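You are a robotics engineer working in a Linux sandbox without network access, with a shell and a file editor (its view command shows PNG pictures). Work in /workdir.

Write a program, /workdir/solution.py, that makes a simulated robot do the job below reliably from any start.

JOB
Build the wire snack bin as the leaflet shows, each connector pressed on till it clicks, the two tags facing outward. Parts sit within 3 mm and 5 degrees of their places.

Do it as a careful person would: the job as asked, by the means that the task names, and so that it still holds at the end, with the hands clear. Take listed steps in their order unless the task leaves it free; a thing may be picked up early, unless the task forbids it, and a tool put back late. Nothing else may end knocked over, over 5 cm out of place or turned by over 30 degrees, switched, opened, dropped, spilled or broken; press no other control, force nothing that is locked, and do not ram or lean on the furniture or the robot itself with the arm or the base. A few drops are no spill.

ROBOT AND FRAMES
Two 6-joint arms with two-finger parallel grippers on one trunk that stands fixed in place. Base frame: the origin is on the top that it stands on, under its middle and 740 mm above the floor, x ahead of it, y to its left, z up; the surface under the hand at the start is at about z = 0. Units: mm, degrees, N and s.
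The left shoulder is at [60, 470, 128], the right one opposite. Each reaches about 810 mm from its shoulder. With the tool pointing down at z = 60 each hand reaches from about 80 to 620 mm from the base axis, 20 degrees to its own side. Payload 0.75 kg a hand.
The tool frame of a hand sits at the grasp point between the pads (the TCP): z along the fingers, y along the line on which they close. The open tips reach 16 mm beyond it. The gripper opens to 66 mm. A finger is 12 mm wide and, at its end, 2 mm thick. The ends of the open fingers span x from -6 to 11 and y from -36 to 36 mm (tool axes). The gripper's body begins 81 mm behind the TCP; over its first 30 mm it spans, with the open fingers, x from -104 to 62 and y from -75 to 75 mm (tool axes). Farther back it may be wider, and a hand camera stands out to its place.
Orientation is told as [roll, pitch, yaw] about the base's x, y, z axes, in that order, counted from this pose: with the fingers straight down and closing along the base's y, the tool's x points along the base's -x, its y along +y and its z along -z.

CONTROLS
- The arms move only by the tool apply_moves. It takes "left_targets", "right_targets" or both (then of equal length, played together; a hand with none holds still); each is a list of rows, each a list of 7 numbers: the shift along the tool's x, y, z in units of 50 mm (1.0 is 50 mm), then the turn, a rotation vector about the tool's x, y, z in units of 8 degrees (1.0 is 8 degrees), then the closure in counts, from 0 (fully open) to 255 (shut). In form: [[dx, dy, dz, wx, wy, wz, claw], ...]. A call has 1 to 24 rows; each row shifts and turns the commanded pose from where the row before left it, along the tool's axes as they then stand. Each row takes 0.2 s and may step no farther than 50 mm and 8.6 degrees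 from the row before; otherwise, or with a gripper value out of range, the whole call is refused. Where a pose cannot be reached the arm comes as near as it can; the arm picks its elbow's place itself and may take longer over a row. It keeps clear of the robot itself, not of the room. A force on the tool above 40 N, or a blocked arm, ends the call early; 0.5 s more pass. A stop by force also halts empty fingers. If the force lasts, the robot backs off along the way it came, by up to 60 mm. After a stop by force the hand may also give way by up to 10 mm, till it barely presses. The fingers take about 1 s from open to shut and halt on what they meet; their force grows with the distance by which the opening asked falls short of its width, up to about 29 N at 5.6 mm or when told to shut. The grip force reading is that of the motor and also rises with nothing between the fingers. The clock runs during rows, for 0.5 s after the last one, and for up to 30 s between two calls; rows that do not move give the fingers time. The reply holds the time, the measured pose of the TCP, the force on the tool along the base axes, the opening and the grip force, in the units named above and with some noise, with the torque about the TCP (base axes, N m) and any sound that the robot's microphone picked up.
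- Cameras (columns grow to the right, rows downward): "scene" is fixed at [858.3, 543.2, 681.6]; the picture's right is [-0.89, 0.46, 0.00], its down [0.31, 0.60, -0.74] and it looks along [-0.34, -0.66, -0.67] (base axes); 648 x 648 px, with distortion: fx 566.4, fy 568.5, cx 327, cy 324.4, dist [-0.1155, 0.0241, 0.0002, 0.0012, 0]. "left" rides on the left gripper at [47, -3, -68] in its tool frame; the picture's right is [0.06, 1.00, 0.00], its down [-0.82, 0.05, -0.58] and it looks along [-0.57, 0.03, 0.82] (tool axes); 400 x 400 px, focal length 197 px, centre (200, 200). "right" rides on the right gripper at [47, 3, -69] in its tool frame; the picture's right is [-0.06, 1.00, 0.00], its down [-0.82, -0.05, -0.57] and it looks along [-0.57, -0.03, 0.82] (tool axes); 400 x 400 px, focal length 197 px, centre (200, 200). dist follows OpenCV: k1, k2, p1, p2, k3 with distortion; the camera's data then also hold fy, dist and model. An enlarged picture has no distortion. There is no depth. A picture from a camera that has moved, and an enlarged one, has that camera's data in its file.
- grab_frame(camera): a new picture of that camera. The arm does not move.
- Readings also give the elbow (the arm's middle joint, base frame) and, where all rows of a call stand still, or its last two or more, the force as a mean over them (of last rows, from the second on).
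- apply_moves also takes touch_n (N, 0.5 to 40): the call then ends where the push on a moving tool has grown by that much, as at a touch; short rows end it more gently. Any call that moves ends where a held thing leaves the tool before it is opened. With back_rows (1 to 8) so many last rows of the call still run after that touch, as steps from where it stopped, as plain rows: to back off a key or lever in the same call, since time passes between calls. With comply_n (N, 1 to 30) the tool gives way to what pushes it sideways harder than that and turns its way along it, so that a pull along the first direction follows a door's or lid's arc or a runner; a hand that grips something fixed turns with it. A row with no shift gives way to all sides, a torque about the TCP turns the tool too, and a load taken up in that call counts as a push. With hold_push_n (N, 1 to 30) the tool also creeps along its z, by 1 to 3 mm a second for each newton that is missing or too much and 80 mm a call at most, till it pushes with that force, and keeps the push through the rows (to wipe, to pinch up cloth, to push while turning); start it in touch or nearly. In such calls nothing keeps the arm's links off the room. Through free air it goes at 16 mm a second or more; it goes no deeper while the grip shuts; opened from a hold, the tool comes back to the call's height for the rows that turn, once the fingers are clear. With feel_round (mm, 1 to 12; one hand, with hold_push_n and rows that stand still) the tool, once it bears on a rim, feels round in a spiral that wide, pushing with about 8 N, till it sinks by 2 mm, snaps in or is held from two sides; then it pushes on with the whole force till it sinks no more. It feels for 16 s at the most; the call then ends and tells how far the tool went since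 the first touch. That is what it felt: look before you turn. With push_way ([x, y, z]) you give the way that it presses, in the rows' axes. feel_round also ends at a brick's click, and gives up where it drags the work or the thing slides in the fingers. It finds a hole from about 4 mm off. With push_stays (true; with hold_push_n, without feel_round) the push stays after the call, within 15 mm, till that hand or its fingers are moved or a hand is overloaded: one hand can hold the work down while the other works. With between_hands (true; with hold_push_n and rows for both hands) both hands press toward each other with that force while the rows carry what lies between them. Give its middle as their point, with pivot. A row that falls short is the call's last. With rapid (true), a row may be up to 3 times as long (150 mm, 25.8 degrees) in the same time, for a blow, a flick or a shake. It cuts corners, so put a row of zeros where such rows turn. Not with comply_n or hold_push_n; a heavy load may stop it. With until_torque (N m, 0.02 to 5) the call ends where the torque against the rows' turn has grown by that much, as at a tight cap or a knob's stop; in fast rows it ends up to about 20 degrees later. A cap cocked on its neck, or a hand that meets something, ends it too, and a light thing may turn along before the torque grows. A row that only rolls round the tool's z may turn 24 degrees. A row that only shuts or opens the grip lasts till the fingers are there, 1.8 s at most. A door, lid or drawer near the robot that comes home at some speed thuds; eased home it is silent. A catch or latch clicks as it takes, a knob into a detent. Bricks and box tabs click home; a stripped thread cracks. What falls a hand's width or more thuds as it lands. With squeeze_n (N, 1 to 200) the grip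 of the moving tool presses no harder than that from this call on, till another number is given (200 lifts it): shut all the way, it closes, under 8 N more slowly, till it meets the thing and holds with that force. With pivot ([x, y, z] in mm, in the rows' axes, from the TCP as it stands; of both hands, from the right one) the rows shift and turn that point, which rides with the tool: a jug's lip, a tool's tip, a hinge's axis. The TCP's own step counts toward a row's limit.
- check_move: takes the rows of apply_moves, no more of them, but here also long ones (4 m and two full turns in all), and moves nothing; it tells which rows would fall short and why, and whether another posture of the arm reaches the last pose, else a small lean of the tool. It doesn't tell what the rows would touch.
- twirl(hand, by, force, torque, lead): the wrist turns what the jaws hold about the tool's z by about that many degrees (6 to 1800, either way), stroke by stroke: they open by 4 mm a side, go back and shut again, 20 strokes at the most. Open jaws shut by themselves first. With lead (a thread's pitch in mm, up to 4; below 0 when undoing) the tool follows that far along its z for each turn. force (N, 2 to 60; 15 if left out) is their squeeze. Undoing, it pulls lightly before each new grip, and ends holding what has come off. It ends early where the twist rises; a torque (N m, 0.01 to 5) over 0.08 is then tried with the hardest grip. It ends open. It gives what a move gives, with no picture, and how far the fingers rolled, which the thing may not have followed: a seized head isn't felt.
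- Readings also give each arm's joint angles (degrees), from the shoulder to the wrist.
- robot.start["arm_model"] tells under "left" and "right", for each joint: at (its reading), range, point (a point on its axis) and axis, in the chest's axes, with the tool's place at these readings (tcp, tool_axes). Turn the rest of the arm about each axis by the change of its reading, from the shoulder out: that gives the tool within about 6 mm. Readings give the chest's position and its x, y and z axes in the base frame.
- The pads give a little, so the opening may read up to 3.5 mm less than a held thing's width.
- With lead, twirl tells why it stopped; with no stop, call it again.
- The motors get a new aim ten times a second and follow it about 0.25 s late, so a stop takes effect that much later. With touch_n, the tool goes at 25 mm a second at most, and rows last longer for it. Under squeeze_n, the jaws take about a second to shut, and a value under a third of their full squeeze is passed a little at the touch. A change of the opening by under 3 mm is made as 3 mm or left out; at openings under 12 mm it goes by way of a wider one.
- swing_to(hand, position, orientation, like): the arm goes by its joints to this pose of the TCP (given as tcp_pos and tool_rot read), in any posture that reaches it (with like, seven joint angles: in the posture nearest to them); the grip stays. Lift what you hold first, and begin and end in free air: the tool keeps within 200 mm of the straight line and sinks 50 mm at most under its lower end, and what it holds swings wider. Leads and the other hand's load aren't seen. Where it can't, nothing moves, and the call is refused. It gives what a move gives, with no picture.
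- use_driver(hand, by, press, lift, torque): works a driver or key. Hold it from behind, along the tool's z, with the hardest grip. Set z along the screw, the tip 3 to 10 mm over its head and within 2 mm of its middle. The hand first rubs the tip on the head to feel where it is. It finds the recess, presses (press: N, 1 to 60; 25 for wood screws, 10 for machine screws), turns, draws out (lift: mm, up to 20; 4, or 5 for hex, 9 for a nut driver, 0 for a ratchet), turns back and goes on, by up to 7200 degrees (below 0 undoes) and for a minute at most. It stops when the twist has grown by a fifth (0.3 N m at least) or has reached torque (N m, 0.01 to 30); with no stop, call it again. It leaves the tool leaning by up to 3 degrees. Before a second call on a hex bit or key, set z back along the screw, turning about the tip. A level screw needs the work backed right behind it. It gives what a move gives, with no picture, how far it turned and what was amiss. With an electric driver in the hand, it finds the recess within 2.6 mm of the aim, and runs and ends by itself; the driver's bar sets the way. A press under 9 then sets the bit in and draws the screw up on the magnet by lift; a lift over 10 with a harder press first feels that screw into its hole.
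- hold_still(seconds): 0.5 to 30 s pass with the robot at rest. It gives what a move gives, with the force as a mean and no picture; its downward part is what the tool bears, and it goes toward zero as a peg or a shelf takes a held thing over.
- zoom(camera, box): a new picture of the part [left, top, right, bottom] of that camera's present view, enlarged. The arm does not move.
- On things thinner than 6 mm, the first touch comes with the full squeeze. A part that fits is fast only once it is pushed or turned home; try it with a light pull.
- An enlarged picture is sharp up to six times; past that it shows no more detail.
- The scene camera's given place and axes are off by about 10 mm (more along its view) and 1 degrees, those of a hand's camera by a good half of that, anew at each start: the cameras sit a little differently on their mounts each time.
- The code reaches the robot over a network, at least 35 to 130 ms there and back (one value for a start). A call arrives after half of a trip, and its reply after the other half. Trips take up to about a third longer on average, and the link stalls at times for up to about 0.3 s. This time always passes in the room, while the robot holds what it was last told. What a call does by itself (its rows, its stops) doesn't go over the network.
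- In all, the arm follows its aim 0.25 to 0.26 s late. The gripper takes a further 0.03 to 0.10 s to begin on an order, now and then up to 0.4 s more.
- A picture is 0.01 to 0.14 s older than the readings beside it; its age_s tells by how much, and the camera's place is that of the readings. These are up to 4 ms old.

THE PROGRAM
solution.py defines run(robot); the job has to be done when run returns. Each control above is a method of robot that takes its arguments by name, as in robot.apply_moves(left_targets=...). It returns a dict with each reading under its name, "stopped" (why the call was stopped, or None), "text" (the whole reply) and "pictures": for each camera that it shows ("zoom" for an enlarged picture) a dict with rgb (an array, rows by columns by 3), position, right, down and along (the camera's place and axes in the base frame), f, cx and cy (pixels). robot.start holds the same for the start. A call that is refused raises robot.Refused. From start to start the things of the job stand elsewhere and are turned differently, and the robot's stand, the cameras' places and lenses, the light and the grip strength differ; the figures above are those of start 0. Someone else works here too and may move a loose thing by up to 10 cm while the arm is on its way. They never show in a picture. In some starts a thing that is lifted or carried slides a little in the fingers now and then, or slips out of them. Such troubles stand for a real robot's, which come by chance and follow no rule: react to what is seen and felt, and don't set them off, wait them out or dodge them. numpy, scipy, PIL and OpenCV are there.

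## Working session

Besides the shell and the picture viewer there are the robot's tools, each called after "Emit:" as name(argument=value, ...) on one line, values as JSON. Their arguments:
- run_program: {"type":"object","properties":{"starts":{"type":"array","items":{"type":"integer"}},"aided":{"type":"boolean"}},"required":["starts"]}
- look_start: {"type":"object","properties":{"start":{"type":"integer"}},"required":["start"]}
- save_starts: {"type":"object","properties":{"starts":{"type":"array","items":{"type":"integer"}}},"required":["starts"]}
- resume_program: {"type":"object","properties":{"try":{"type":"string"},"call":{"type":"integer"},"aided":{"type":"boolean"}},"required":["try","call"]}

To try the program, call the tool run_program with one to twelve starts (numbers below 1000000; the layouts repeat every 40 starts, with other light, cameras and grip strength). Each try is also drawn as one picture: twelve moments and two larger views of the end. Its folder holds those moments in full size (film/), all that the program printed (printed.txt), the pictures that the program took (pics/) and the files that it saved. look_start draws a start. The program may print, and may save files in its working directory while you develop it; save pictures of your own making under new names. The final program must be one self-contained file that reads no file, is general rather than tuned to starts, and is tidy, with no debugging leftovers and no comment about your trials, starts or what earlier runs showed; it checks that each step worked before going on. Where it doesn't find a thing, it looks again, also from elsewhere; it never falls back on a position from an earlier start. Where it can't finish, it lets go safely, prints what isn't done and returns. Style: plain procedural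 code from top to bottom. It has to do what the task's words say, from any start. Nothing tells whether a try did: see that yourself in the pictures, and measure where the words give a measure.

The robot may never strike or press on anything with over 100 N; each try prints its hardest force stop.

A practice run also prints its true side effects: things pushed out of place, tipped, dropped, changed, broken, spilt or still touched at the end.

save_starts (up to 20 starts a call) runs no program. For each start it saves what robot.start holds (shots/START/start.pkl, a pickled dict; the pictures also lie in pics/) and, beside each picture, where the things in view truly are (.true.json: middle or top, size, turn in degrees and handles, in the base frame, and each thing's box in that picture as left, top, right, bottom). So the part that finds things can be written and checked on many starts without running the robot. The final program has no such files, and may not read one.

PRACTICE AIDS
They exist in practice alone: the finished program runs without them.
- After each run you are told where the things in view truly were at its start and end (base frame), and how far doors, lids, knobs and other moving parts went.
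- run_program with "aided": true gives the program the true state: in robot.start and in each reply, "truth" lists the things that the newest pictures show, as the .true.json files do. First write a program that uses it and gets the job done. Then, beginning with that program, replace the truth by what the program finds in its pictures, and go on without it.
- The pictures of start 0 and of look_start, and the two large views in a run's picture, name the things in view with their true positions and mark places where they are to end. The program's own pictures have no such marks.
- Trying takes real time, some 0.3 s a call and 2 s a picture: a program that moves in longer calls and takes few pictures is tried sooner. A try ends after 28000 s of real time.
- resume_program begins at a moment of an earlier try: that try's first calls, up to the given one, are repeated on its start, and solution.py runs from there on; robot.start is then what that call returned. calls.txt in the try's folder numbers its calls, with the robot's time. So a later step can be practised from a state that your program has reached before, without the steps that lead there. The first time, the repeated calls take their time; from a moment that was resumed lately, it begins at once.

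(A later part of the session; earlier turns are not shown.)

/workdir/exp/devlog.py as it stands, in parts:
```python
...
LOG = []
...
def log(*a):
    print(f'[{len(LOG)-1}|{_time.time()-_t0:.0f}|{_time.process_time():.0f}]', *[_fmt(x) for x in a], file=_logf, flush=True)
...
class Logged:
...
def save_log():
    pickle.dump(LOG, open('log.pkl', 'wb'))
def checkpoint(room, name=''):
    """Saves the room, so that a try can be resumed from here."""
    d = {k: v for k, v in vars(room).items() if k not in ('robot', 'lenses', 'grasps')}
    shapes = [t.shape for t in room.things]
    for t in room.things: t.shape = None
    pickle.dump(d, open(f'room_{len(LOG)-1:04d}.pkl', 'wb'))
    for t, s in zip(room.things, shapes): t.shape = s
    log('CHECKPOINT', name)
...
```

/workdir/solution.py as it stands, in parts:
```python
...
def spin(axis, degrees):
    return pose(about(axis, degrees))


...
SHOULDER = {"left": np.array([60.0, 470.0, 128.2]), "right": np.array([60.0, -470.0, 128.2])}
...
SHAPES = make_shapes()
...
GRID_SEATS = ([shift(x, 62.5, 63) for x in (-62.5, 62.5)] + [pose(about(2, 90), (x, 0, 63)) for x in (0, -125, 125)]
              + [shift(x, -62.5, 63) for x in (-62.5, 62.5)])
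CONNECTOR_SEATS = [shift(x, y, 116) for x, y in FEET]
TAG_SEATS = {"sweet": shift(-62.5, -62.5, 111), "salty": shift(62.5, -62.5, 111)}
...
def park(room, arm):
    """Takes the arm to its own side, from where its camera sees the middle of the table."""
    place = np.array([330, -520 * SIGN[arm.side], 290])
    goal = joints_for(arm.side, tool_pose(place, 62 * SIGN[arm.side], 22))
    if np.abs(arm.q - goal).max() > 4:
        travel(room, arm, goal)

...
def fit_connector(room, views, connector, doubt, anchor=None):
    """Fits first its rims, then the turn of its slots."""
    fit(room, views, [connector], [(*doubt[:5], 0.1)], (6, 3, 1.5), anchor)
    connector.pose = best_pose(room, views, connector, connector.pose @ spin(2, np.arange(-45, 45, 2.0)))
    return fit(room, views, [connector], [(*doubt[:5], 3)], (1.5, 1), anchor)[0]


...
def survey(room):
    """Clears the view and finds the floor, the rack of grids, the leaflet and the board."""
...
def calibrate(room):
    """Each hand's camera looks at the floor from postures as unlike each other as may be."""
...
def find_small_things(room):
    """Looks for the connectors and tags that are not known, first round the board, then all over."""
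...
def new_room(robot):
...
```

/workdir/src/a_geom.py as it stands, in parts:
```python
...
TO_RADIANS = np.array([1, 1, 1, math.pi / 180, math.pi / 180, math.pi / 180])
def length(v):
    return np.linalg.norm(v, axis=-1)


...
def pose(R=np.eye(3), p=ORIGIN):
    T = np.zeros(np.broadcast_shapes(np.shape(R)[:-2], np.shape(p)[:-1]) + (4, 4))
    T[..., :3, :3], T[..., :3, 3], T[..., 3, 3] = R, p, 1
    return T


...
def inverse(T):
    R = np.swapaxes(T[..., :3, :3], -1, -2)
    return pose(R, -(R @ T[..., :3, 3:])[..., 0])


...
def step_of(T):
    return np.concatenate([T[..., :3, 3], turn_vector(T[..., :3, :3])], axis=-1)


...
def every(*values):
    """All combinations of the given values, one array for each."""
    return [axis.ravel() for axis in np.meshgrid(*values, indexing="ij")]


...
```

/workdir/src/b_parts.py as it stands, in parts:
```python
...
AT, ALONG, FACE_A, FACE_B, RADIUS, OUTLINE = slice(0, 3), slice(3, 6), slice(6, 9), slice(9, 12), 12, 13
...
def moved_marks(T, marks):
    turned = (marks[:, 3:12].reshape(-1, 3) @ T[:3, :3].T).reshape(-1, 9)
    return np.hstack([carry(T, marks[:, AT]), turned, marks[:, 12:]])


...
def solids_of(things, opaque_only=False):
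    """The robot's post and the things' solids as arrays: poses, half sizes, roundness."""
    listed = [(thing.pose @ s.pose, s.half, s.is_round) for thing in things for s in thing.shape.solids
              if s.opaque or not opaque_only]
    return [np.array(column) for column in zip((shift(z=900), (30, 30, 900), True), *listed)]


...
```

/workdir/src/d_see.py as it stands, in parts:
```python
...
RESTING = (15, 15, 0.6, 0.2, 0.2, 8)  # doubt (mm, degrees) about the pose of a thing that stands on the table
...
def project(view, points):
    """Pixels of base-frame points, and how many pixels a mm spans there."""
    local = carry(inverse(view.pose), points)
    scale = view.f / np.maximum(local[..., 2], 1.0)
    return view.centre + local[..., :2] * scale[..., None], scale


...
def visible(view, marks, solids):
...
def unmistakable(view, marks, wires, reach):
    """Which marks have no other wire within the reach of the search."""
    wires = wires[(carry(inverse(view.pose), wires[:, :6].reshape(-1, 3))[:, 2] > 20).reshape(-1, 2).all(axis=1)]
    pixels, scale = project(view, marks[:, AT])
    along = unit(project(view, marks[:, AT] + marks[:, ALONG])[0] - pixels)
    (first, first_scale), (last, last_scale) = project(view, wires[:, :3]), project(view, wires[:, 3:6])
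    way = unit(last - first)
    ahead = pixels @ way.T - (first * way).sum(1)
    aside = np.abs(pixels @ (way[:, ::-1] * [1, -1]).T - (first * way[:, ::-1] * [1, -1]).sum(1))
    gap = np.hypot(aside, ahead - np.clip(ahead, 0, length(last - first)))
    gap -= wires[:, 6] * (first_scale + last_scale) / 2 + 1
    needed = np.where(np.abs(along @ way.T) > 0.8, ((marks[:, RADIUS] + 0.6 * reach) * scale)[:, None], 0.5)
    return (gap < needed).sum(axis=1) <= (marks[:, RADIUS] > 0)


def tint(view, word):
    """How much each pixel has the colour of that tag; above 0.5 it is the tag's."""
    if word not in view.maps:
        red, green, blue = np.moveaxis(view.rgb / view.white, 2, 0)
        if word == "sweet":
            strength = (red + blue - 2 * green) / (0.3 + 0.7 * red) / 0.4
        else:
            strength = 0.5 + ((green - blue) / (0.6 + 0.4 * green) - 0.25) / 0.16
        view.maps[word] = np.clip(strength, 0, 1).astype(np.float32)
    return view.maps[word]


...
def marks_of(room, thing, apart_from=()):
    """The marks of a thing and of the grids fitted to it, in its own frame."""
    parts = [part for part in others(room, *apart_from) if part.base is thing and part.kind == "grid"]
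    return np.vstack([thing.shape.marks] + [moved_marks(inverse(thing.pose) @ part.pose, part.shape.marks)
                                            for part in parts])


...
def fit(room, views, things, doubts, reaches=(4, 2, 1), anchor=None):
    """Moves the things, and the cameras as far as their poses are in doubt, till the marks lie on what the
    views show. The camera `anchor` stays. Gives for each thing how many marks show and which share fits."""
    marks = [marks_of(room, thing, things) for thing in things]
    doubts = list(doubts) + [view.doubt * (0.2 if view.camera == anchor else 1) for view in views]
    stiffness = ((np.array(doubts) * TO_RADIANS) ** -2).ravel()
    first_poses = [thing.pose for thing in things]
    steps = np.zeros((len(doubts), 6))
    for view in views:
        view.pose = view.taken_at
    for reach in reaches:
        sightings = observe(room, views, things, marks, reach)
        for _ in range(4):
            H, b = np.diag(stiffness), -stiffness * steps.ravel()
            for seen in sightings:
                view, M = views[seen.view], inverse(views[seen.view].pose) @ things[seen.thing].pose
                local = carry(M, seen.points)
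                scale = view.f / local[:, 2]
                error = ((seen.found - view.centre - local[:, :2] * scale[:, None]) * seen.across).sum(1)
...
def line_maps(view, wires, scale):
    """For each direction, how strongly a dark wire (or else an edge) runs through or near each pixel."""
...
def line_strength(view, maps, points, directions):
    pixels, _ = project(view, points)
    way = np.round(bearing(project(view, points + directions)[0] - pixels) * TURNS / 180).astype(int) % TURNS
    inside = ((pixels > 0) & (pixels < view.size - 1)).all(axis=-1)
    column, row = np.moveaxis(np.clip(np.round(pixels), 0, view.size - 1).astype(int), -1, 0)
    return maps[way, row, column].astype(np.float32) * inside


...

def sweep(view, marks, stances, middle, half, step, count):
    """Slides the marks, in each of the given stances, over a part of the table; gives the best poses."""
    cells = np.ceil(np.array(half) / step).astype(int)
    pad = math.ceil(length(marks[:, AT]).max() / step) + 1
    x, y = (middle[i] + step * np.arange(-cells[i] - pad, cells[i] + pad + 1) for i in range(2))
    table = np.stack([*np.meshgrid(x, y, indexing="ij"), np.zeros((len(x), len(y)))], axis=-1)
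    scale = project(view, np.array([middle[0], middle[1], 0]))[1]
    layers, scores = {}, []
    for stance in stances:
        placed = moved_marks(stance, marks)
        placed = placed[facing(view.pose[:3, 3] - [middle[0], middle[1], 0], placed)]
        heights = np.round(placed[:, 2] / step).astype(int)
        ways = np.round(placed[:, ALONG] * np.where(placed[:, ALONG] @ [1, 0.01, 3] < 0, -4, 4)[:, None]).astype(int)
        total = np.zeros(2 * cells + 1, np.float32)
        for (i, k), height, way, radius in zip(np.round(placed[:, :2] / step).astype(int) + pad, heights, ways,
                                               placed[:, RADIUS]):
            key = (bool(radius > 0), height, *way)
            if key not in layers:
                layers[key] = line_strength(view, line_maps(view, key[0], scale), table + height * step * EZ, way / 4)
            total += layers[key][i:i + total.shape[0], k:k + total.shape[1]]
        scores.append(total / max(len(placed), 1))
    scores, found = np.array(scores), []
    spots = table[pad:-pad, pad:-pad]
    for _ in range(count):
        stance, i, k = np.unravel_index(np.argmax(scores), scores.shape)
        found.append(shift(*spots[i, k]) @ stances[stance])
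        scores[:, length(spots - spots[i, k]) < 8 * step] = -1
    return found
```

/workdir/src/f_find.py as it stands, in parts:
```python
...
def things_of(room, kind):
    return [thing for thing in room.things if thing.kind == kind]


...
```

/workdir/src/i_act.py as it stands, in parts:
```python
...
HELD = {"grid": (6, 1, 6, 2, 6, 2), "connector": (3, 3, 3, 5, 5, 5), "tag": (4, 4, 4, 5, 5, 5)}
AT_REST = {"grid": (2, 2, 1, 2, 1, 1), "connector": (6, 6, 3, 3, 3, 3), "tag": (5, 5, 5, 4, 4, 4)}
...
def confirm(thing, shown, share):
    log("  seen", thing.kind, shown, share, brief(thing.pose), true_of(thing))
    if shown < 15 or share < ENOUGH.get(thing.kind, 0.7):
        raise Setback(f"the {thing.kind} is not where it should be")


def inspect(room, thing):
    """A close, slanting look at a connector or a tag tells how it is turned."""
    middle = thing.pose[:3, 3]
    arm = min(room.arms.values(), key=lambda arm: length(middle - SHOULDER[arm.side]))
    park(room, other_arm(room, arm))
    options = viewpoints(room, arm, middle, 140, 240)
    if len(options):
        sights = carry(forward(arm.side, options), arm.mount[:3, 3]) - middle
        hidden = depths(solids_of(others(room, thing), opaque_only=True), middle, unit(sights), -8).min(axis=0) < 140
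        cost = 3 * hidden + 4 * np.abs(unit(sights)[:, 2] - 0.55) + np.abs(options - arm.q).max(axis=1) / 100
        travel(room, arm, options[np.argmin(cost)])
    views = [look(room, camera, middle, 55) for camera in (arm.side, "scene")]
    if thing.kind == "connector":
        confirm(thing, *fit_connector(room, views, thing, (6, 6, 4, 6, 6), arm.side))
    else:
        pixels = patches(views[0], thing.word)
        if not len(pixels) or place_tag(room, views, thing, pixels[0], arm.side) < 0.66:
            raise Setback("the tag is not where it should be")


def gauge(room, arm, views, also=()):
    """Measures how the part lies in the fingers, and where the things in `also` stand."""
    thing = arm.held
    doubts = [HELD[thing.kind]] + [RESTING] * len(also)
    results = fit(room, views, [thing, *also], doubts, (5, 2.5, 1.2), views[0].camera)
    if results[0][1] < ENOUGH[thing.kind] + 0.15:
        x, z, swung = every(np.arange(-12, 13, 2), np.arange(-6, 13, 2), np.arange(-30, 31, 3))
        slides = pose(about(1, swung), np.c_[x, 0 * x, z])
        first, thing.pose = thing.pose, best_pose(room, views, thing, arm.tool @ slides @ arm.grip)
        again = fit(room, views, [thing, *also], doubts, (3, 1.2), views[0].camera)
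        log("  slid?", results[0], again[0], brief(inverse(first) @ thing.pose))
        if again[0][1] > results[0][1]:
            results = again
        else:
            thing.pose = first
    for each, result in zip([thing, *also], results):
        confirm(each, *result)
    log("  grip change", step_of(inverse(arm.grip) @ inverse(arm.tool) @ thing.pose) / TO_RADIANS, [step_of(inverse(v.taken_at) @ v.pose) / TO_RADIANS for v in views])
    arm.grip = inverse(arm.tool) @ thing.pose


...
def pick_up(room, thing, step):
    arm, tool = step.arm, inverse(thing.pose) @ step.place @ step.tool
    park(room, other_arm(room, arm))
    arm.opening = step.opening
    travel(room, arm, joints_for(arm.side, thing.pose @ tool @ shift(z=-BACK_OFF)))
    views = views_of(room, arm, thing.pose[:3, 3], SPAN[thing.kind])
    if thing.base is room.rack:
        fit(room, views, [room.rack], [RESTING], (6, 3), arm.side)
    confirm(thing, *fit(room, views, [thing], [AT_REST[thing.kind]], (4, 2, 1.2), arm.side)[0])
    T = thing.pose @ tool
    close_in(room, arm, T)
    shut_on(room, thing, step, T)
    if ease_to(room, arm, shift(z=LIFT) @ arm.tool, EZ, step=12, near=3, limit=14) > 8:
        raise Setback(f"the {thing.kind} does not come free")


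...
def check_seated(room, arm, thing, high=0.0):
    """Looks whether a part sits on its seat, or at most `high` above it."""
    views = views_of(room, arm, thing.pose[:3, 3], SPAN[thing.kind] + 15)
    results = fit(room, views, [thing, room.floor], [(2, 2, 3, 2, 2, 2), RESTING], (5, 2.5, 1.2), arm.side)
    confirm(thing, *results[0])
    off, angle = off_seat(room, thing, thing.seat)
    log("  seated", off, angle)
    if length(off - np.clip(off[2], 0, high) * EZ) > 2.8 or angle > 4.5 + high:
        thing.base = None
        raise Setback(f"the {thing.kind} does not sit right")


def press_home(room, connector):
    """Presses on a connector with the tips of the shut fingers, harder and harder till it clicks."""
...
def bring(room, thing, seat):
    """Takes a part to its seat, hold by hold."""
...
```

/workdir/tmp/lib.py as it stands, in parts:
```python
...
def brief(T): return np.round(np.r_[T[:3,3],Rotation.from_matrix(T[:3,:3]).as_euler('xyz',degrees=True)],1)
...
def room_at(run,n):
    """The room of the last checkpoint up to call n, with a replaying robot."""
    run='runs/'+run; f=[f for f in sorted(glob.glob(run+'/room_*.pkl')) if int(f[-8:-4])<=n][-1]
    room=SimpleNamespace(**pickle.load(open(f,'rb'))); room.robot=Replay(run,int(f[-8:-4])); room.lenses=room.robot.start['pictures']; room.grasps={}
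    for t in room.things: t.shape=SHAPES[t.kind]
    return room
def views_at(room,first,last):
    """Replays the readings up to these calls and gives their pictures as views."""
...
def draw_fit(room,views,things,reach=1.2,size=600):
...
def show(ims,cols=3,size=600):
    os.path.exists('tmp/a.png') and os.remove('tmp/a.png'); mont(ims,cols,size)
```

View /workdir/tmp/a.png

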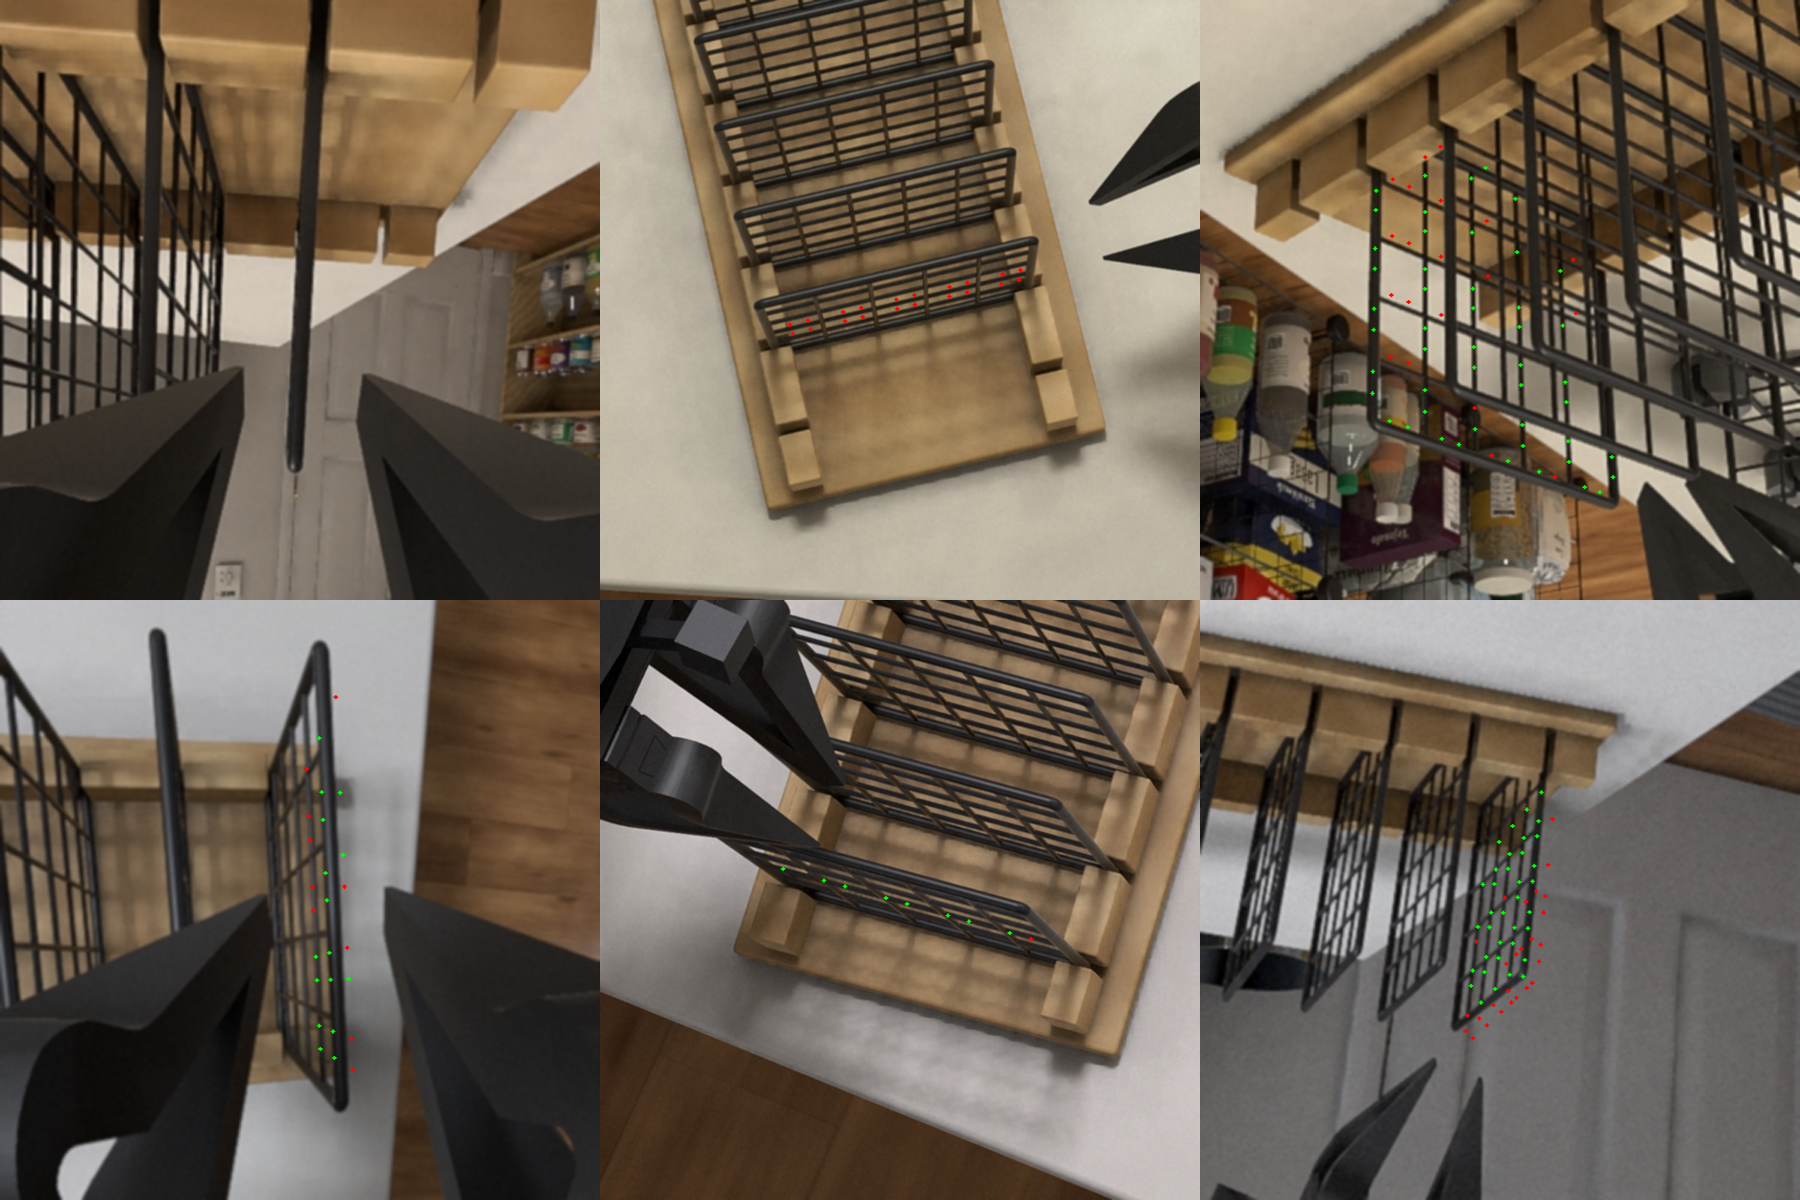

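```bash
cd /workdir && python3 - <<'E'
s=open('src/d_see.py').read()
s=s.replace('''    steps = np.zeros((len(doubts), 6))
    for view in views:
        view.pose = view.taken_at
''','''    steps = np.array([np.zeros(6)] * len(things) + [step_of(inverse(view.taken_at) @ view.pose) for view in views])
''')
old=s[s.index("    gap = np.hypot(aside, ahead"):s.index("def tint(")]
new='''    gap = np.hypot(aside, ahead - np.clip(ahead, 0, length(last - first)))
    half, parallel = wires[:, 6] * (first_scale + last_scale) / 2, np.abs(along @ way.T) > 0.8
    needed = np.where(parallel, ((marks[:, RADIUS] + 0.6 * reach) * scale)[:, None], 0.5)
    covered = parallel & (aside + half < ((marks[:, RADIUS] + 0.6) * scale)[:, None]) & (marks[:, RADIUS, None] > 0)
    return ((gap - half - 1 < needed) & ~covered).sum(axis=1) <= (marks[:, RADIUS] > 0) * ~covered.any(axis=1)


'''
s=s.replace(old,new)
s=s.replace('''def sweep(view,''','''def locate(room, views, thing, doubt=RESTING, reach=9.0):
    """Slides each picture till the thing's marks meet the most lines, and fits it from there, in the first
    camera's frame."""
    marks = moved_marks(thing.pose, marks_of(room, thing))
    x, y = every(*[np.arange(-reach, reach + 0.1, 0.75)] * 2)
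    for view in views:
        shown = marks[visible(view, marks, solids_of(room.things, opaque_only=True))]
        slides, total = np.c_[x, y] @ view.pose[:3, :2].T, np.zeros(len(x))
        for wires in set(shown[:, RADIUS] > 0):
            some = shown[(shown[:, RADIUS] > 0) == wires]
            maps = line_maps(view, wires, np.median(project(view, some[:, AT])[1]))
            total += line_strength(view, maps, some[:, AT] - slides[:, None], some[:, ALONG]).sum(axis=1)
        view.pose = pose(p=slides[np.argmax((total + 1) * (1 - 0.02 * np.hypot(x, y)))]) @ view.pose
    return fit(room, views, [thing], [doubt], (3, 2, 1.2), views[0].camera)[0]


def sweep(view,''')
open('src/d_see.py','w').write(s)
E
cat > tmp/d0.py <<'E'
exec(open('tmp/lib.py').read())
ims=[]
for run,a,b in (('017_start4',70,72),('017_start4',121,123),('017_start15',70,72)):
    room=room_at(run,a); V=views_at(room,a,b); g=max((t for t in things_of(room,'grid') if t.base is room.rack),key=lambda t:t.pose[0,3])
    t0=time.time();print(brief(room.rack.pose),locate(room,V,room.rack),brief(room.rack.pose),[step_of(inverse(v.taken_at)@v.pose)/TO_RADIANS for v in V],time.time()-t0)
    print(fit(room,V,[g,room.rack],[AT_REST['grid'],RESTING],(2,1.2),V[0].camera),brief(g.pose),[step_of(inverse(v.taken_at)@v.pose)/TO_RADIANS for v in V])
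    ims+=draw_fit(room,V,[g,room.rack])
show(ims,3,500)
E
python3 tmp/d0.py; grep calibrated runs/017_start{4,15}/log.txt
```

```text
[ 482.3 -126.    -0.    -0.    -0.    16.2] (535, np.float64(0.8990654205607477)) [ 481.9 -125.8   -4.5   -0.    -0.1   16.3] [array([-0. ,  0.6,  0.2, -0. , -0. , -0. ]), array([ 0.8,  2.4,  3.7,  0.1, -0. , -0.1]), array([-0.5, -3.4,  0.9,  0.2,  0.2, -0.2])] 0.38132810592651367
[(97, np.float64(0.8865979381443299)), (439, np.float64(0.9043280182232346))] [588.4 -94.4  62.1  -0.1   0.1 106.3] [array([-0. ,  0.3,  0.1, -0. , -0. , -0. ]), array([ 0.8,  2.2,  3.8,  0.1, -0. , -0.2]), array([-0.2, -3.6,  0.9,  0.2,  0.1, -0.2])]
[ 482.  -125.1   -4.6    0.1   -0.1   16.3] (576, np.float64(0.9427083333333334)) [ 482.3 -124.8   -4.5    0.    -0.2   16.5] [array([-0. ,  0.2, -0. , -0. , -0. , -0. ]), array([ 0.7,  0.2,  2.6, -0. ,  0. , -0.3]), array([-0.9, -3.9,  2.4,  0.1,  0.1, -0.3])] 0.33146166801452637
[(113, np.float64(0.9380530973451328)), (465, np.float64(0.9483870967741935))] [ 553.2 -104.2   62.8   -0.2   -0.   106.5] [array([-0. ,  0.2,  0. , -0. , -0. , -0. ]), array([ 0.7,  0.1,  2.5, -0. ,  0. , -0.3]), array([-0.5, -3.8,  2.1,  0.1,  0.1, -0.3])]
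[ 496.2 -212.5    0.2    0.     0.     6.6] (344, np.float64(0.9476744186046512)) [ 495.1 -215.    -1.2    0.2    0.1    6.7] [array([-0. ,  0. , -0.1,  0. ,  0. ,  0. ]), array([ 0.7,  1.5, -1.3,  0.2, -0.1, -0.1]), array([ 0.5,  0.8, -1. , -0.2, -0. , -0.2])] 0.32057833671569824
[(88, np.float64(0.9772727272727273)), (257, np.float64(0.9299610894941635))] [ 605.6 -202.5   64.7    0.1   -0.3   96.7] [array([-0.,  0., -0.,  0.,  0.,  0.]), array([ 0.7,  1.8, -1.4,  0.2, -0.1, -0.1]), array([ 0.3,  0.8, -1.1, -0.1, -0. , -0.2])]
runs/017_start4/log.txt:[58|121|14] calibrated [-1.8, -8.1, -0.2, 0.1, 0.2, -0.2, 0.6, -0.5, -0.6, -1.2, 2.5, 0.9, 0.0, 0.1, 0.1, -0.8, -0.0, -0.1, 1.1, 1.1, 1.3, 4.6, -3.6, -7.0, -0.5, -0.1, -0.1]
runs/017_start4/log.txt:[67|157|34] CHECKPOINT calibrated
runs/017_start15/log.txt:[59|128|14] calibrated [15.4, 2.2, 0.2, -1.8, -0.5, 0.5, 5.6, -0.7, 2.0, -0.1, -2.3, 0.6, 0.2, 0.4, 0.2, 0.8, 0.5, -0.3, -3.2, 0.8, -0.2, 0.2, 4.1, -12.8, -0.4, -0.1, -0.1]
runs/017_start15/log.txt:[67|165|35] CHECKPOINT calibrated
```

View /workdir/tmp/a.png

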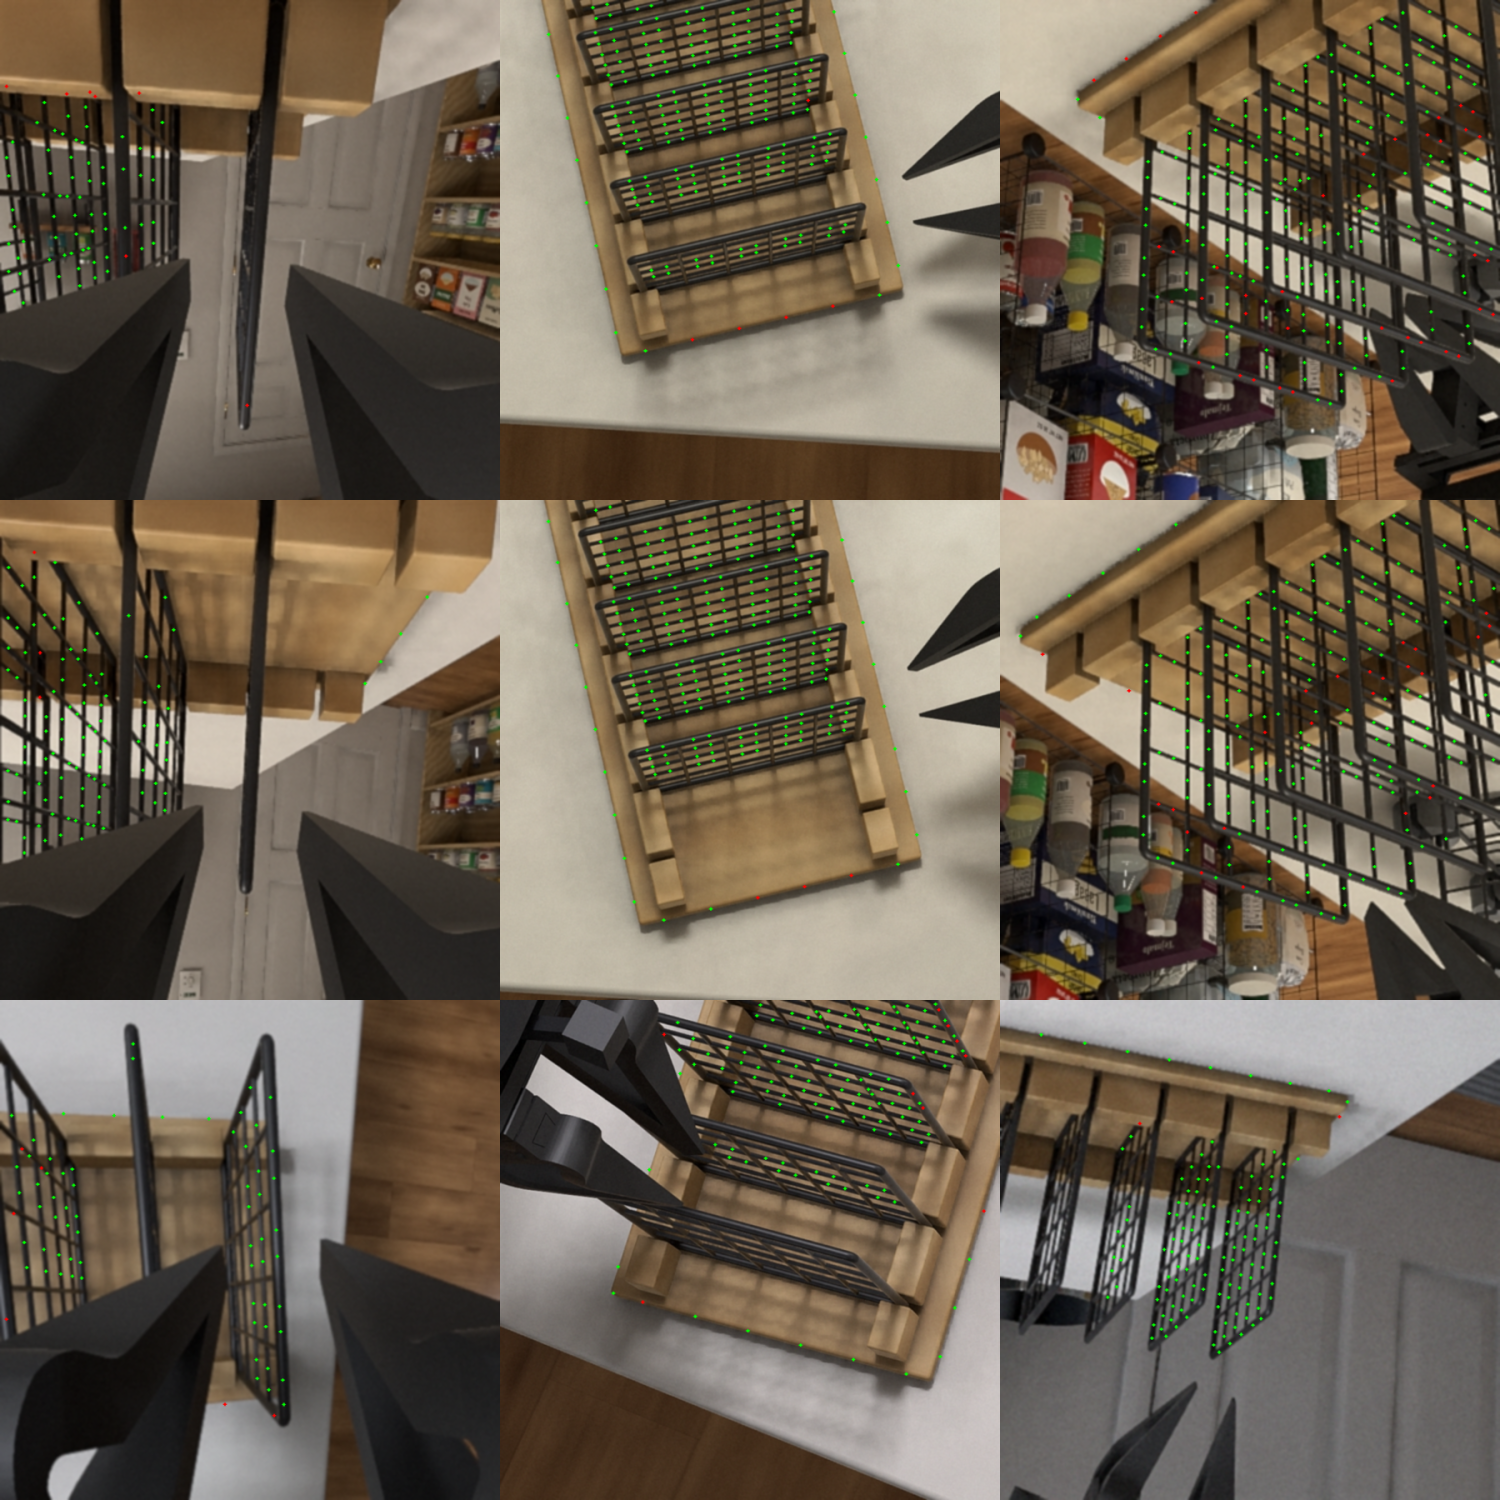

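```bash
cd /workdir && python3 - <<'E'
s=open('src/i_act.py').read()
s=s.replace('''    if thing.base is room.rack:
        fit(room, views, [room.rack], [RESTING], (6, 3), arm.side)
    confirm(thing, *fit(room, views, [thing], [AT_REST[thing.kind]], (4, 2, 1.2), arm.side)[0])
''','''    if thing.base is room.rack:
        confirm(room.rack, *locate(room, views, room.rack))
        confirm(thing, *fit(room, views, [thing, room.rack], [AT_REST["grid"], RESTING], (2, 1.2), arm.side)[0])
    else:
        confirm(thing, *locate(room, views, thing, AT_REST[thing.kind]))
''')
s=s.replace('''    doubts = [HELD[thing.kind]] + [RESTING] * len(also)
''','''    doubts = [HELD[thing.kind]] + [RESTING] * len(also)
    for each in also:
        confirm(each, *locate(room, views, each))
''')
s=s.replace('''    for each, result in zip([thing, *also], results):
        confirm(each, *result)
''','''    confirm(thing, *results[0])
''')
s=s.replace('''    results = fit(room, views, [thing, room.floor], [(2, 2, 3, 2, 2, 2), RESTING], (5, 2.5, 1.2), arm.side)
''','''    confirm(room.floor, *locate(room, views, room.floor))
    results = fit(room, views, [thing, room.floor], [(2, 2, 3, 2, 2, 2), RESTING], (4, 2, 1.2), arm.side)
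''')
s=s.replace('''    if thing.kind == "connector":
        confirm(thing, *fit_connector(''','''    if thing.kind == "connector":
        locate(room, views, thing, (6, 6, 4, 6, 6, 0.1))
        confirm(thing, *fit_connector(''')
open('src/i_act.py','w').write(s)
E
cat > build.sh <<'E'
#!/bin/bash
# usage: build.sh EXP [RUN CALL]   (with RUN and CALL: embeds that checkpoint for resume_program)
cat src/*.py exp/devlog.py > solution.py
if [ -n "$2" ]; then python3 - "$2" "$3" >> solution.py <<'P'
import sys,base64,zlib,pickle
d=pickle.load(open(f'runs/{sys.argv[1]}/room_{int(sys.argv[2]):04d}.pkl','rb')); d.pop('grasps',None)
print('SAVED = %r'%base64.b64encode(zlib.compress(pickle.dumps(d))).decode())
P
else echo "SAVED = None" >> solution.py; fi
cat exp/$1.py >> solution.py
python3 -c "import ast;ast.parse(open('solution.py').read())"
E
chmod +x build.sh
cat >> exp/devlog.py <<'E'
def restored(robot):
    import zlib
    room = SimpleNamespace(**pickle.loads(zlib.decompress(_b64.b64decode(SAVED))))
    room.robot, room.grasps = Logged(robot), {}
    for t in room.things: t.shape = SHAPES[t.kind]
    room.lenses = {c: room.robot.grab_frame(camera=c)['pictures'][c] for c in ('scene', 'left', 'right')}
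    LOG[0][2]['pictures'] = {c: {k: v for k, v in p.items() if k != 'rgb'} for c, p in room.lenses.items()}
    checkpoint(room, 'calibrated (restored)')
    return room
E
cat > exp/e11.py <<'E'

def run(robot):
    try:
        if SAVED: room = restored(robot)
        else:
            room = new_room(Logged(robot))
            survey(room); checkpoint(room, 'surveyed')
            calibrate(room); room.margin = 22
            find_small_things(room)
            T = room.floor.pose
            if -T[:3, 1] @ (SHOULDER['left'] - T[:3, 3]) < 0: room.floor.pose = T @ spin(2, 180)
            checkpoint(room, 'calibrated')
        for seat in GRID_SEATS[sum(t.base is room.floor for t in things_of(room, 'grid')):]:
            bring(room, max((t for t in things_of(room, 'grid') if t.base is room.rack), key=lambda t: t.pose[0, 3]), seat); checkpoint(room, 'grid')
        for seat in CONNECTOR_SEATS[sum(t.base is room.floor for t in things_of(room, 'connector')):]:
            c = min((t for t in things_of(room, 'connector') if t.base is None), key=lambda t: length(t.pose[:3, 3] - SHOULDER['left']))
            bring(room, c, seat); press_home(room, c); checkpoint(room, 'connector')
        for w, seat in list(TAG_SEATS.items())[sum(t.base is room.floor for t in things_of(room, 'tag')):]:
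            bring(room, [t for t in things_of(room, 'tag') if t.word == w][0], seat); checkpoint(room, 'tag')
        for arm in room.arms.values(): park(room, arm)
    except Exception:
        log(_tb.format_exc())
    finally:
        save_log()
E
./build.sh e11; sed -n 1,12p runs/017_start4/calls.txt | cut -c1-150; tail -3 runs/017_start4/calls.txt | cut -c1-150
```

```text
1 0.9 s swing_to
2 2.7 s apply_moves
3 6.1 s apply_moves
4 7.0 s swing_to
5 8.8 s apply_moves
6 11.4 s apply_moves
7 11.5 s zoom
8 12.4 s zoom
9 14.1 s zoom
10 18.1 s zoom
11 22.2 s apply_moves
12 22.3 s zoom
121 229.8 s zoom
122 229.9 s zoom
123 230.0 s zoom
```

Emit:
run_program(starts=[4,15,7], aided=true)

```text
start 4: the program ran to its end; ended at 779 s after 667 calls; force stops 0; side effects: wire top4 is still touched; picture: runs/018_start4/film.png
truly, at the start (base frame, mm): wire bin floor middle [440.0, 185.0, 10.0], turned -2.0 degrees; wire grid middle [590.0, -91.0, 67.0], turned 107.0 degrees; wire grid middle [554.0, -102.0, 67.0], turned 107.0 degrees; wire grid middle [519.0, -112.0, 67.0], turned 107.0 degrees; wire grid middle [484.0, -123.0, 67.0], turned 107.0 degrees; wire grid middle [448.0, -133.0, 67.0], turned 107.0 degrees; wire grid middle [413.0, -144.0, 67.0], turned 107.0 degrees; wire grid middle [377.0, -155.0, 67.0], turned 107.0 degrees; sweet tag middle [375.0, 455.0, 36.0], turned 90.0 degrees; salty tag middle [375.0, 365.0, 36.0], turned 90.0 degrees; slotted connector middle [599.0, 339.0, 19.0], turned 11.0 degrees; slotted connector middle [612.0, 419.0, 17.0], turned 35.0 degrees; slotted connector middle [538.0, 361.0, 19.0], turned -97.0 degrees; slotted connector middle [505.0, 450.0, 19.0], turned 165.0 degrees; slotted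 connector middle [436.0, 342.0, 19.0], turned 169.0 degrees; slotted connector middle [435.0, 450.0, 19.0], turned -145.0 degrees
truly, at the end (base frame, mm): wire bin floor middle [440.0, 187.0, 10.0], turned -2.0 degrees; wire grid middle [500.0, 122.0, 63.0], turned -44.0 degrees; wire grid middle [376.0, 127.0, 63.0], turned -44.0 degrees; wire grid middle [440.0, 187.0, 63.0], turned -44.0 degrees; wire grid middle [565.0, 183.0, 63.0], turned -3.0 degrees; wire grid middle [315.0, 191.0, 63.0], turned -44.0 degrees; wire grid middle [504.0, 247.0, 63.0], turned 88.0 degrees; wire grid middle [380.0, 251.0, 63.0], turned -44.0 degrees; sweet tag middle [375.0, 455.0, 36.0], turned 90.0 degrees; salty tag middle [375.0, 365.0, 36.0], turned 90.0 degrees; slotted connector middle [599.0, 339.0, 19.0], turned 11.0 degrees; slotted connector middle [612.0, 419.0, 17.0], turned 35.0 degrees; slotted connector middle [538.0, 361.0, 19.0], turned -97.0 degrees; slotted connector middle [440.0, 247.0, 182.0], turned 89.0 degrees; slotted connector middle [563.0, 120.0, 116.0], turned -92.0 degrees; slotted connector middle [567.0, 245.0, 116.0], turned 179.0 degrees
solution.py:1673: UserWarning: Gimbal lock detected. Setting third angle to zero since it is not possible to uniquely determine all angles.
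  step = plan(room, thing, seat)

start 15: the program ran to its end; ended at 188 s after 83 calls; force stops 0; side effects: none; picture: runs/018_start15/film.png
truly, at the start (base frame, mm): wire bin floor middle [448.0, 116.0, 10.0], turned -167.0 degrees; wire grid middle [606.0, -196.0, 67.0], turned 97.0 degrees; wire grid middle [569.0, -200.0, 67.0], turned 97.0 degrees; wire grid middle [533.0, -205.0, 67.0], turned 97.0 degrees; wire grid middle [496.0, -209.0, 67.0], turned 97.0 degrees; wire grid middle [459.0, -213.0, 67.0], turned 97.0 degrees; wire grid middle [422.0, -218.0, 67.0], turned 97.0 degrees; wire grid middle [386.0, -222.0, 67.0], turned 97.0 degrees; sweet tag middle [375.0, 405.0, 36.0], turned 90.0 degrees; salty tag middle [375.0, 315.0, 36.0], turned 90.0 degrees; slotted connector middle [512.0, 461.0, 16.0], turned -65.0 degrees; slotted connector middle [602.0, 348.0, 19.0], turned 161.0 degrees; slotted connector middle [517.0, 335.0, 19.0], turned -12.0 degrees; slotted connector middle [505.0, 400.0, 19.0], turned 165.0 degrees; slotted connector middle [456.0, 342.0, 19.0], turned -18.0 degrees; slotted connector middle [437.0, 425.0, 19.0], turned -171.0 degrees
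truly, at the end (base frame, mm): wire bin floor middle [448.0, 116.0, 10.0], turned -167.0 degrees; wire grid middle [560.0, 59.0, 17.0], turned -109.0 degrees; wire grid middle [587.0, -177.0, 67.0], turned 101.0 degrees; wire grid middle [550.0, -185.0, 67.0], turned 101.0 degrees; wire grid middle [514.0, -192.0, 67.0], turned 101.0 degrees; wire grid middle [478.0, -199.0, 67.0], turned 101.0 degrees; wire grid middle [441.0, -207.0, 67.0], turned 101.0 degrees; wire grid middle [405.0, -214.0, 67.0], turned 101.0 degrees; sweet tag middle [375.0, 405.0, 36.0], turned 90.0 degrees; salty tag middle [375.0, 315.0, 36.0], turned 90.0 degrees; slotted connector middle [512.0, 461.0, 16.0], turned -65.0 degrees; slotted connector middle [602.0, 348.0, 19.0], turned 161.0 degrees; slotted connector middle [517.0, 335.0, 19.0], turned -12.0 degrees; slotted connector middle [505.0, 400.0, 19.0], turned 165.0 degrees; slotted connector middle [456.0, 342.0, 19.0], turned -18.0 degrees; slotted connector middle [437.0, 425.0, 19.0], turned -171.0 degrees

start 7: the program ran to its end; ended at 347 s after 249 calls; force stops 0; side effects: wire grid4 is still touched; picture: runs/018_start7/film.png
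truly, at the start (base frame, mm): wire bin floor middle [478.0, 51.0, 10.0], turned -162.0 degrees; wire grid middle [589.0, -199.0, 67.0], turned 89.0 degrees; wire grid middle [552.0, -198.0, 67.0], turned 89.0 degrees; wire grid middle [515.0, -197.0, 67.0], turned 89.0 degrees; wire grid middle [478.0, -197.0, 67.0], turned 89.0 degrees; wire grid middle [441.0, -196.0, 67.0], turned 89.0 degrees; wire grid middle [404.0, -196.0, 67.0], turned 89.0 degrees; wire grid middle [367.0, -195.0, 67.0], turned 89.0 degrees; sweet tag middle [375.0, 355.0, 36.0], turned 90.0 degrees; salty tag middle [420.0, 418.0, 6.0], turned 6.0 degrees; slotted connector middle [585.0, 231.0, 19.0], turned -86.0 degrees; slotted connector middle [352.0, 237.0, 19.0], turned 134.0 degrees; slotted connector middle [504.0, 232.0, 19.0], turned 107.0 degrees; slotted connector middle [502.0, 329.0, 19.0], turned 79.0 degrees; slotted connector middle [424.0, 274.0, 19.0], turned 20.0 degrees; slotted connector middle [435.0, 350.0, 19.0], turned -145.0 degrees
truly, at the end (base frame, mm): wire bin floor middle [478.0, 51.0, 10.0], turned -162.0 degrees; wire grid middle [557.0, 10.0, 63.0], turned 18.0 degrees; wire grid middle [438.0, -28.0, 63.0], turned 18.0 degrees; wire grid middle [478.0, 50.0, 63.0], turned -72.0 degrees; wire grid middle [477.0, -197.0, 67.0], turned 89.0 degrees; wire grid middle [441.0, -196.0, 67.0], turned 89.0 degrees; wire grid middle [404.0, -196.0, 67.0], turned 89.0 degrees; wire grid middle [367.0, -195.0, 67.0], turned 89.0 degrees; sweet tag middle [375.0, 355.0, 36.0], turned 90.0 degrees; salty tag middle [420.0, 418.0, 6.0], turned 6.0 degrees; slotted connector middle [585.0, 231.0, 19.0], turned -86.0 degrees; slotted connector middle [352.0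, 237.0, 19.0], turned 134.0 degrees; slotted connector middle [504.0, 232.0, 19.0], turned 107.0 degrees; slotted connector middle [502.0, 329.0, 19.0], turned 79.0 degrees; slotted connector middle [424.0, 274.0, 19.0], turned 20.0 degrees; slotted connector middle [435.0, 350.0, 19.0], turned -145.0 degrees
```

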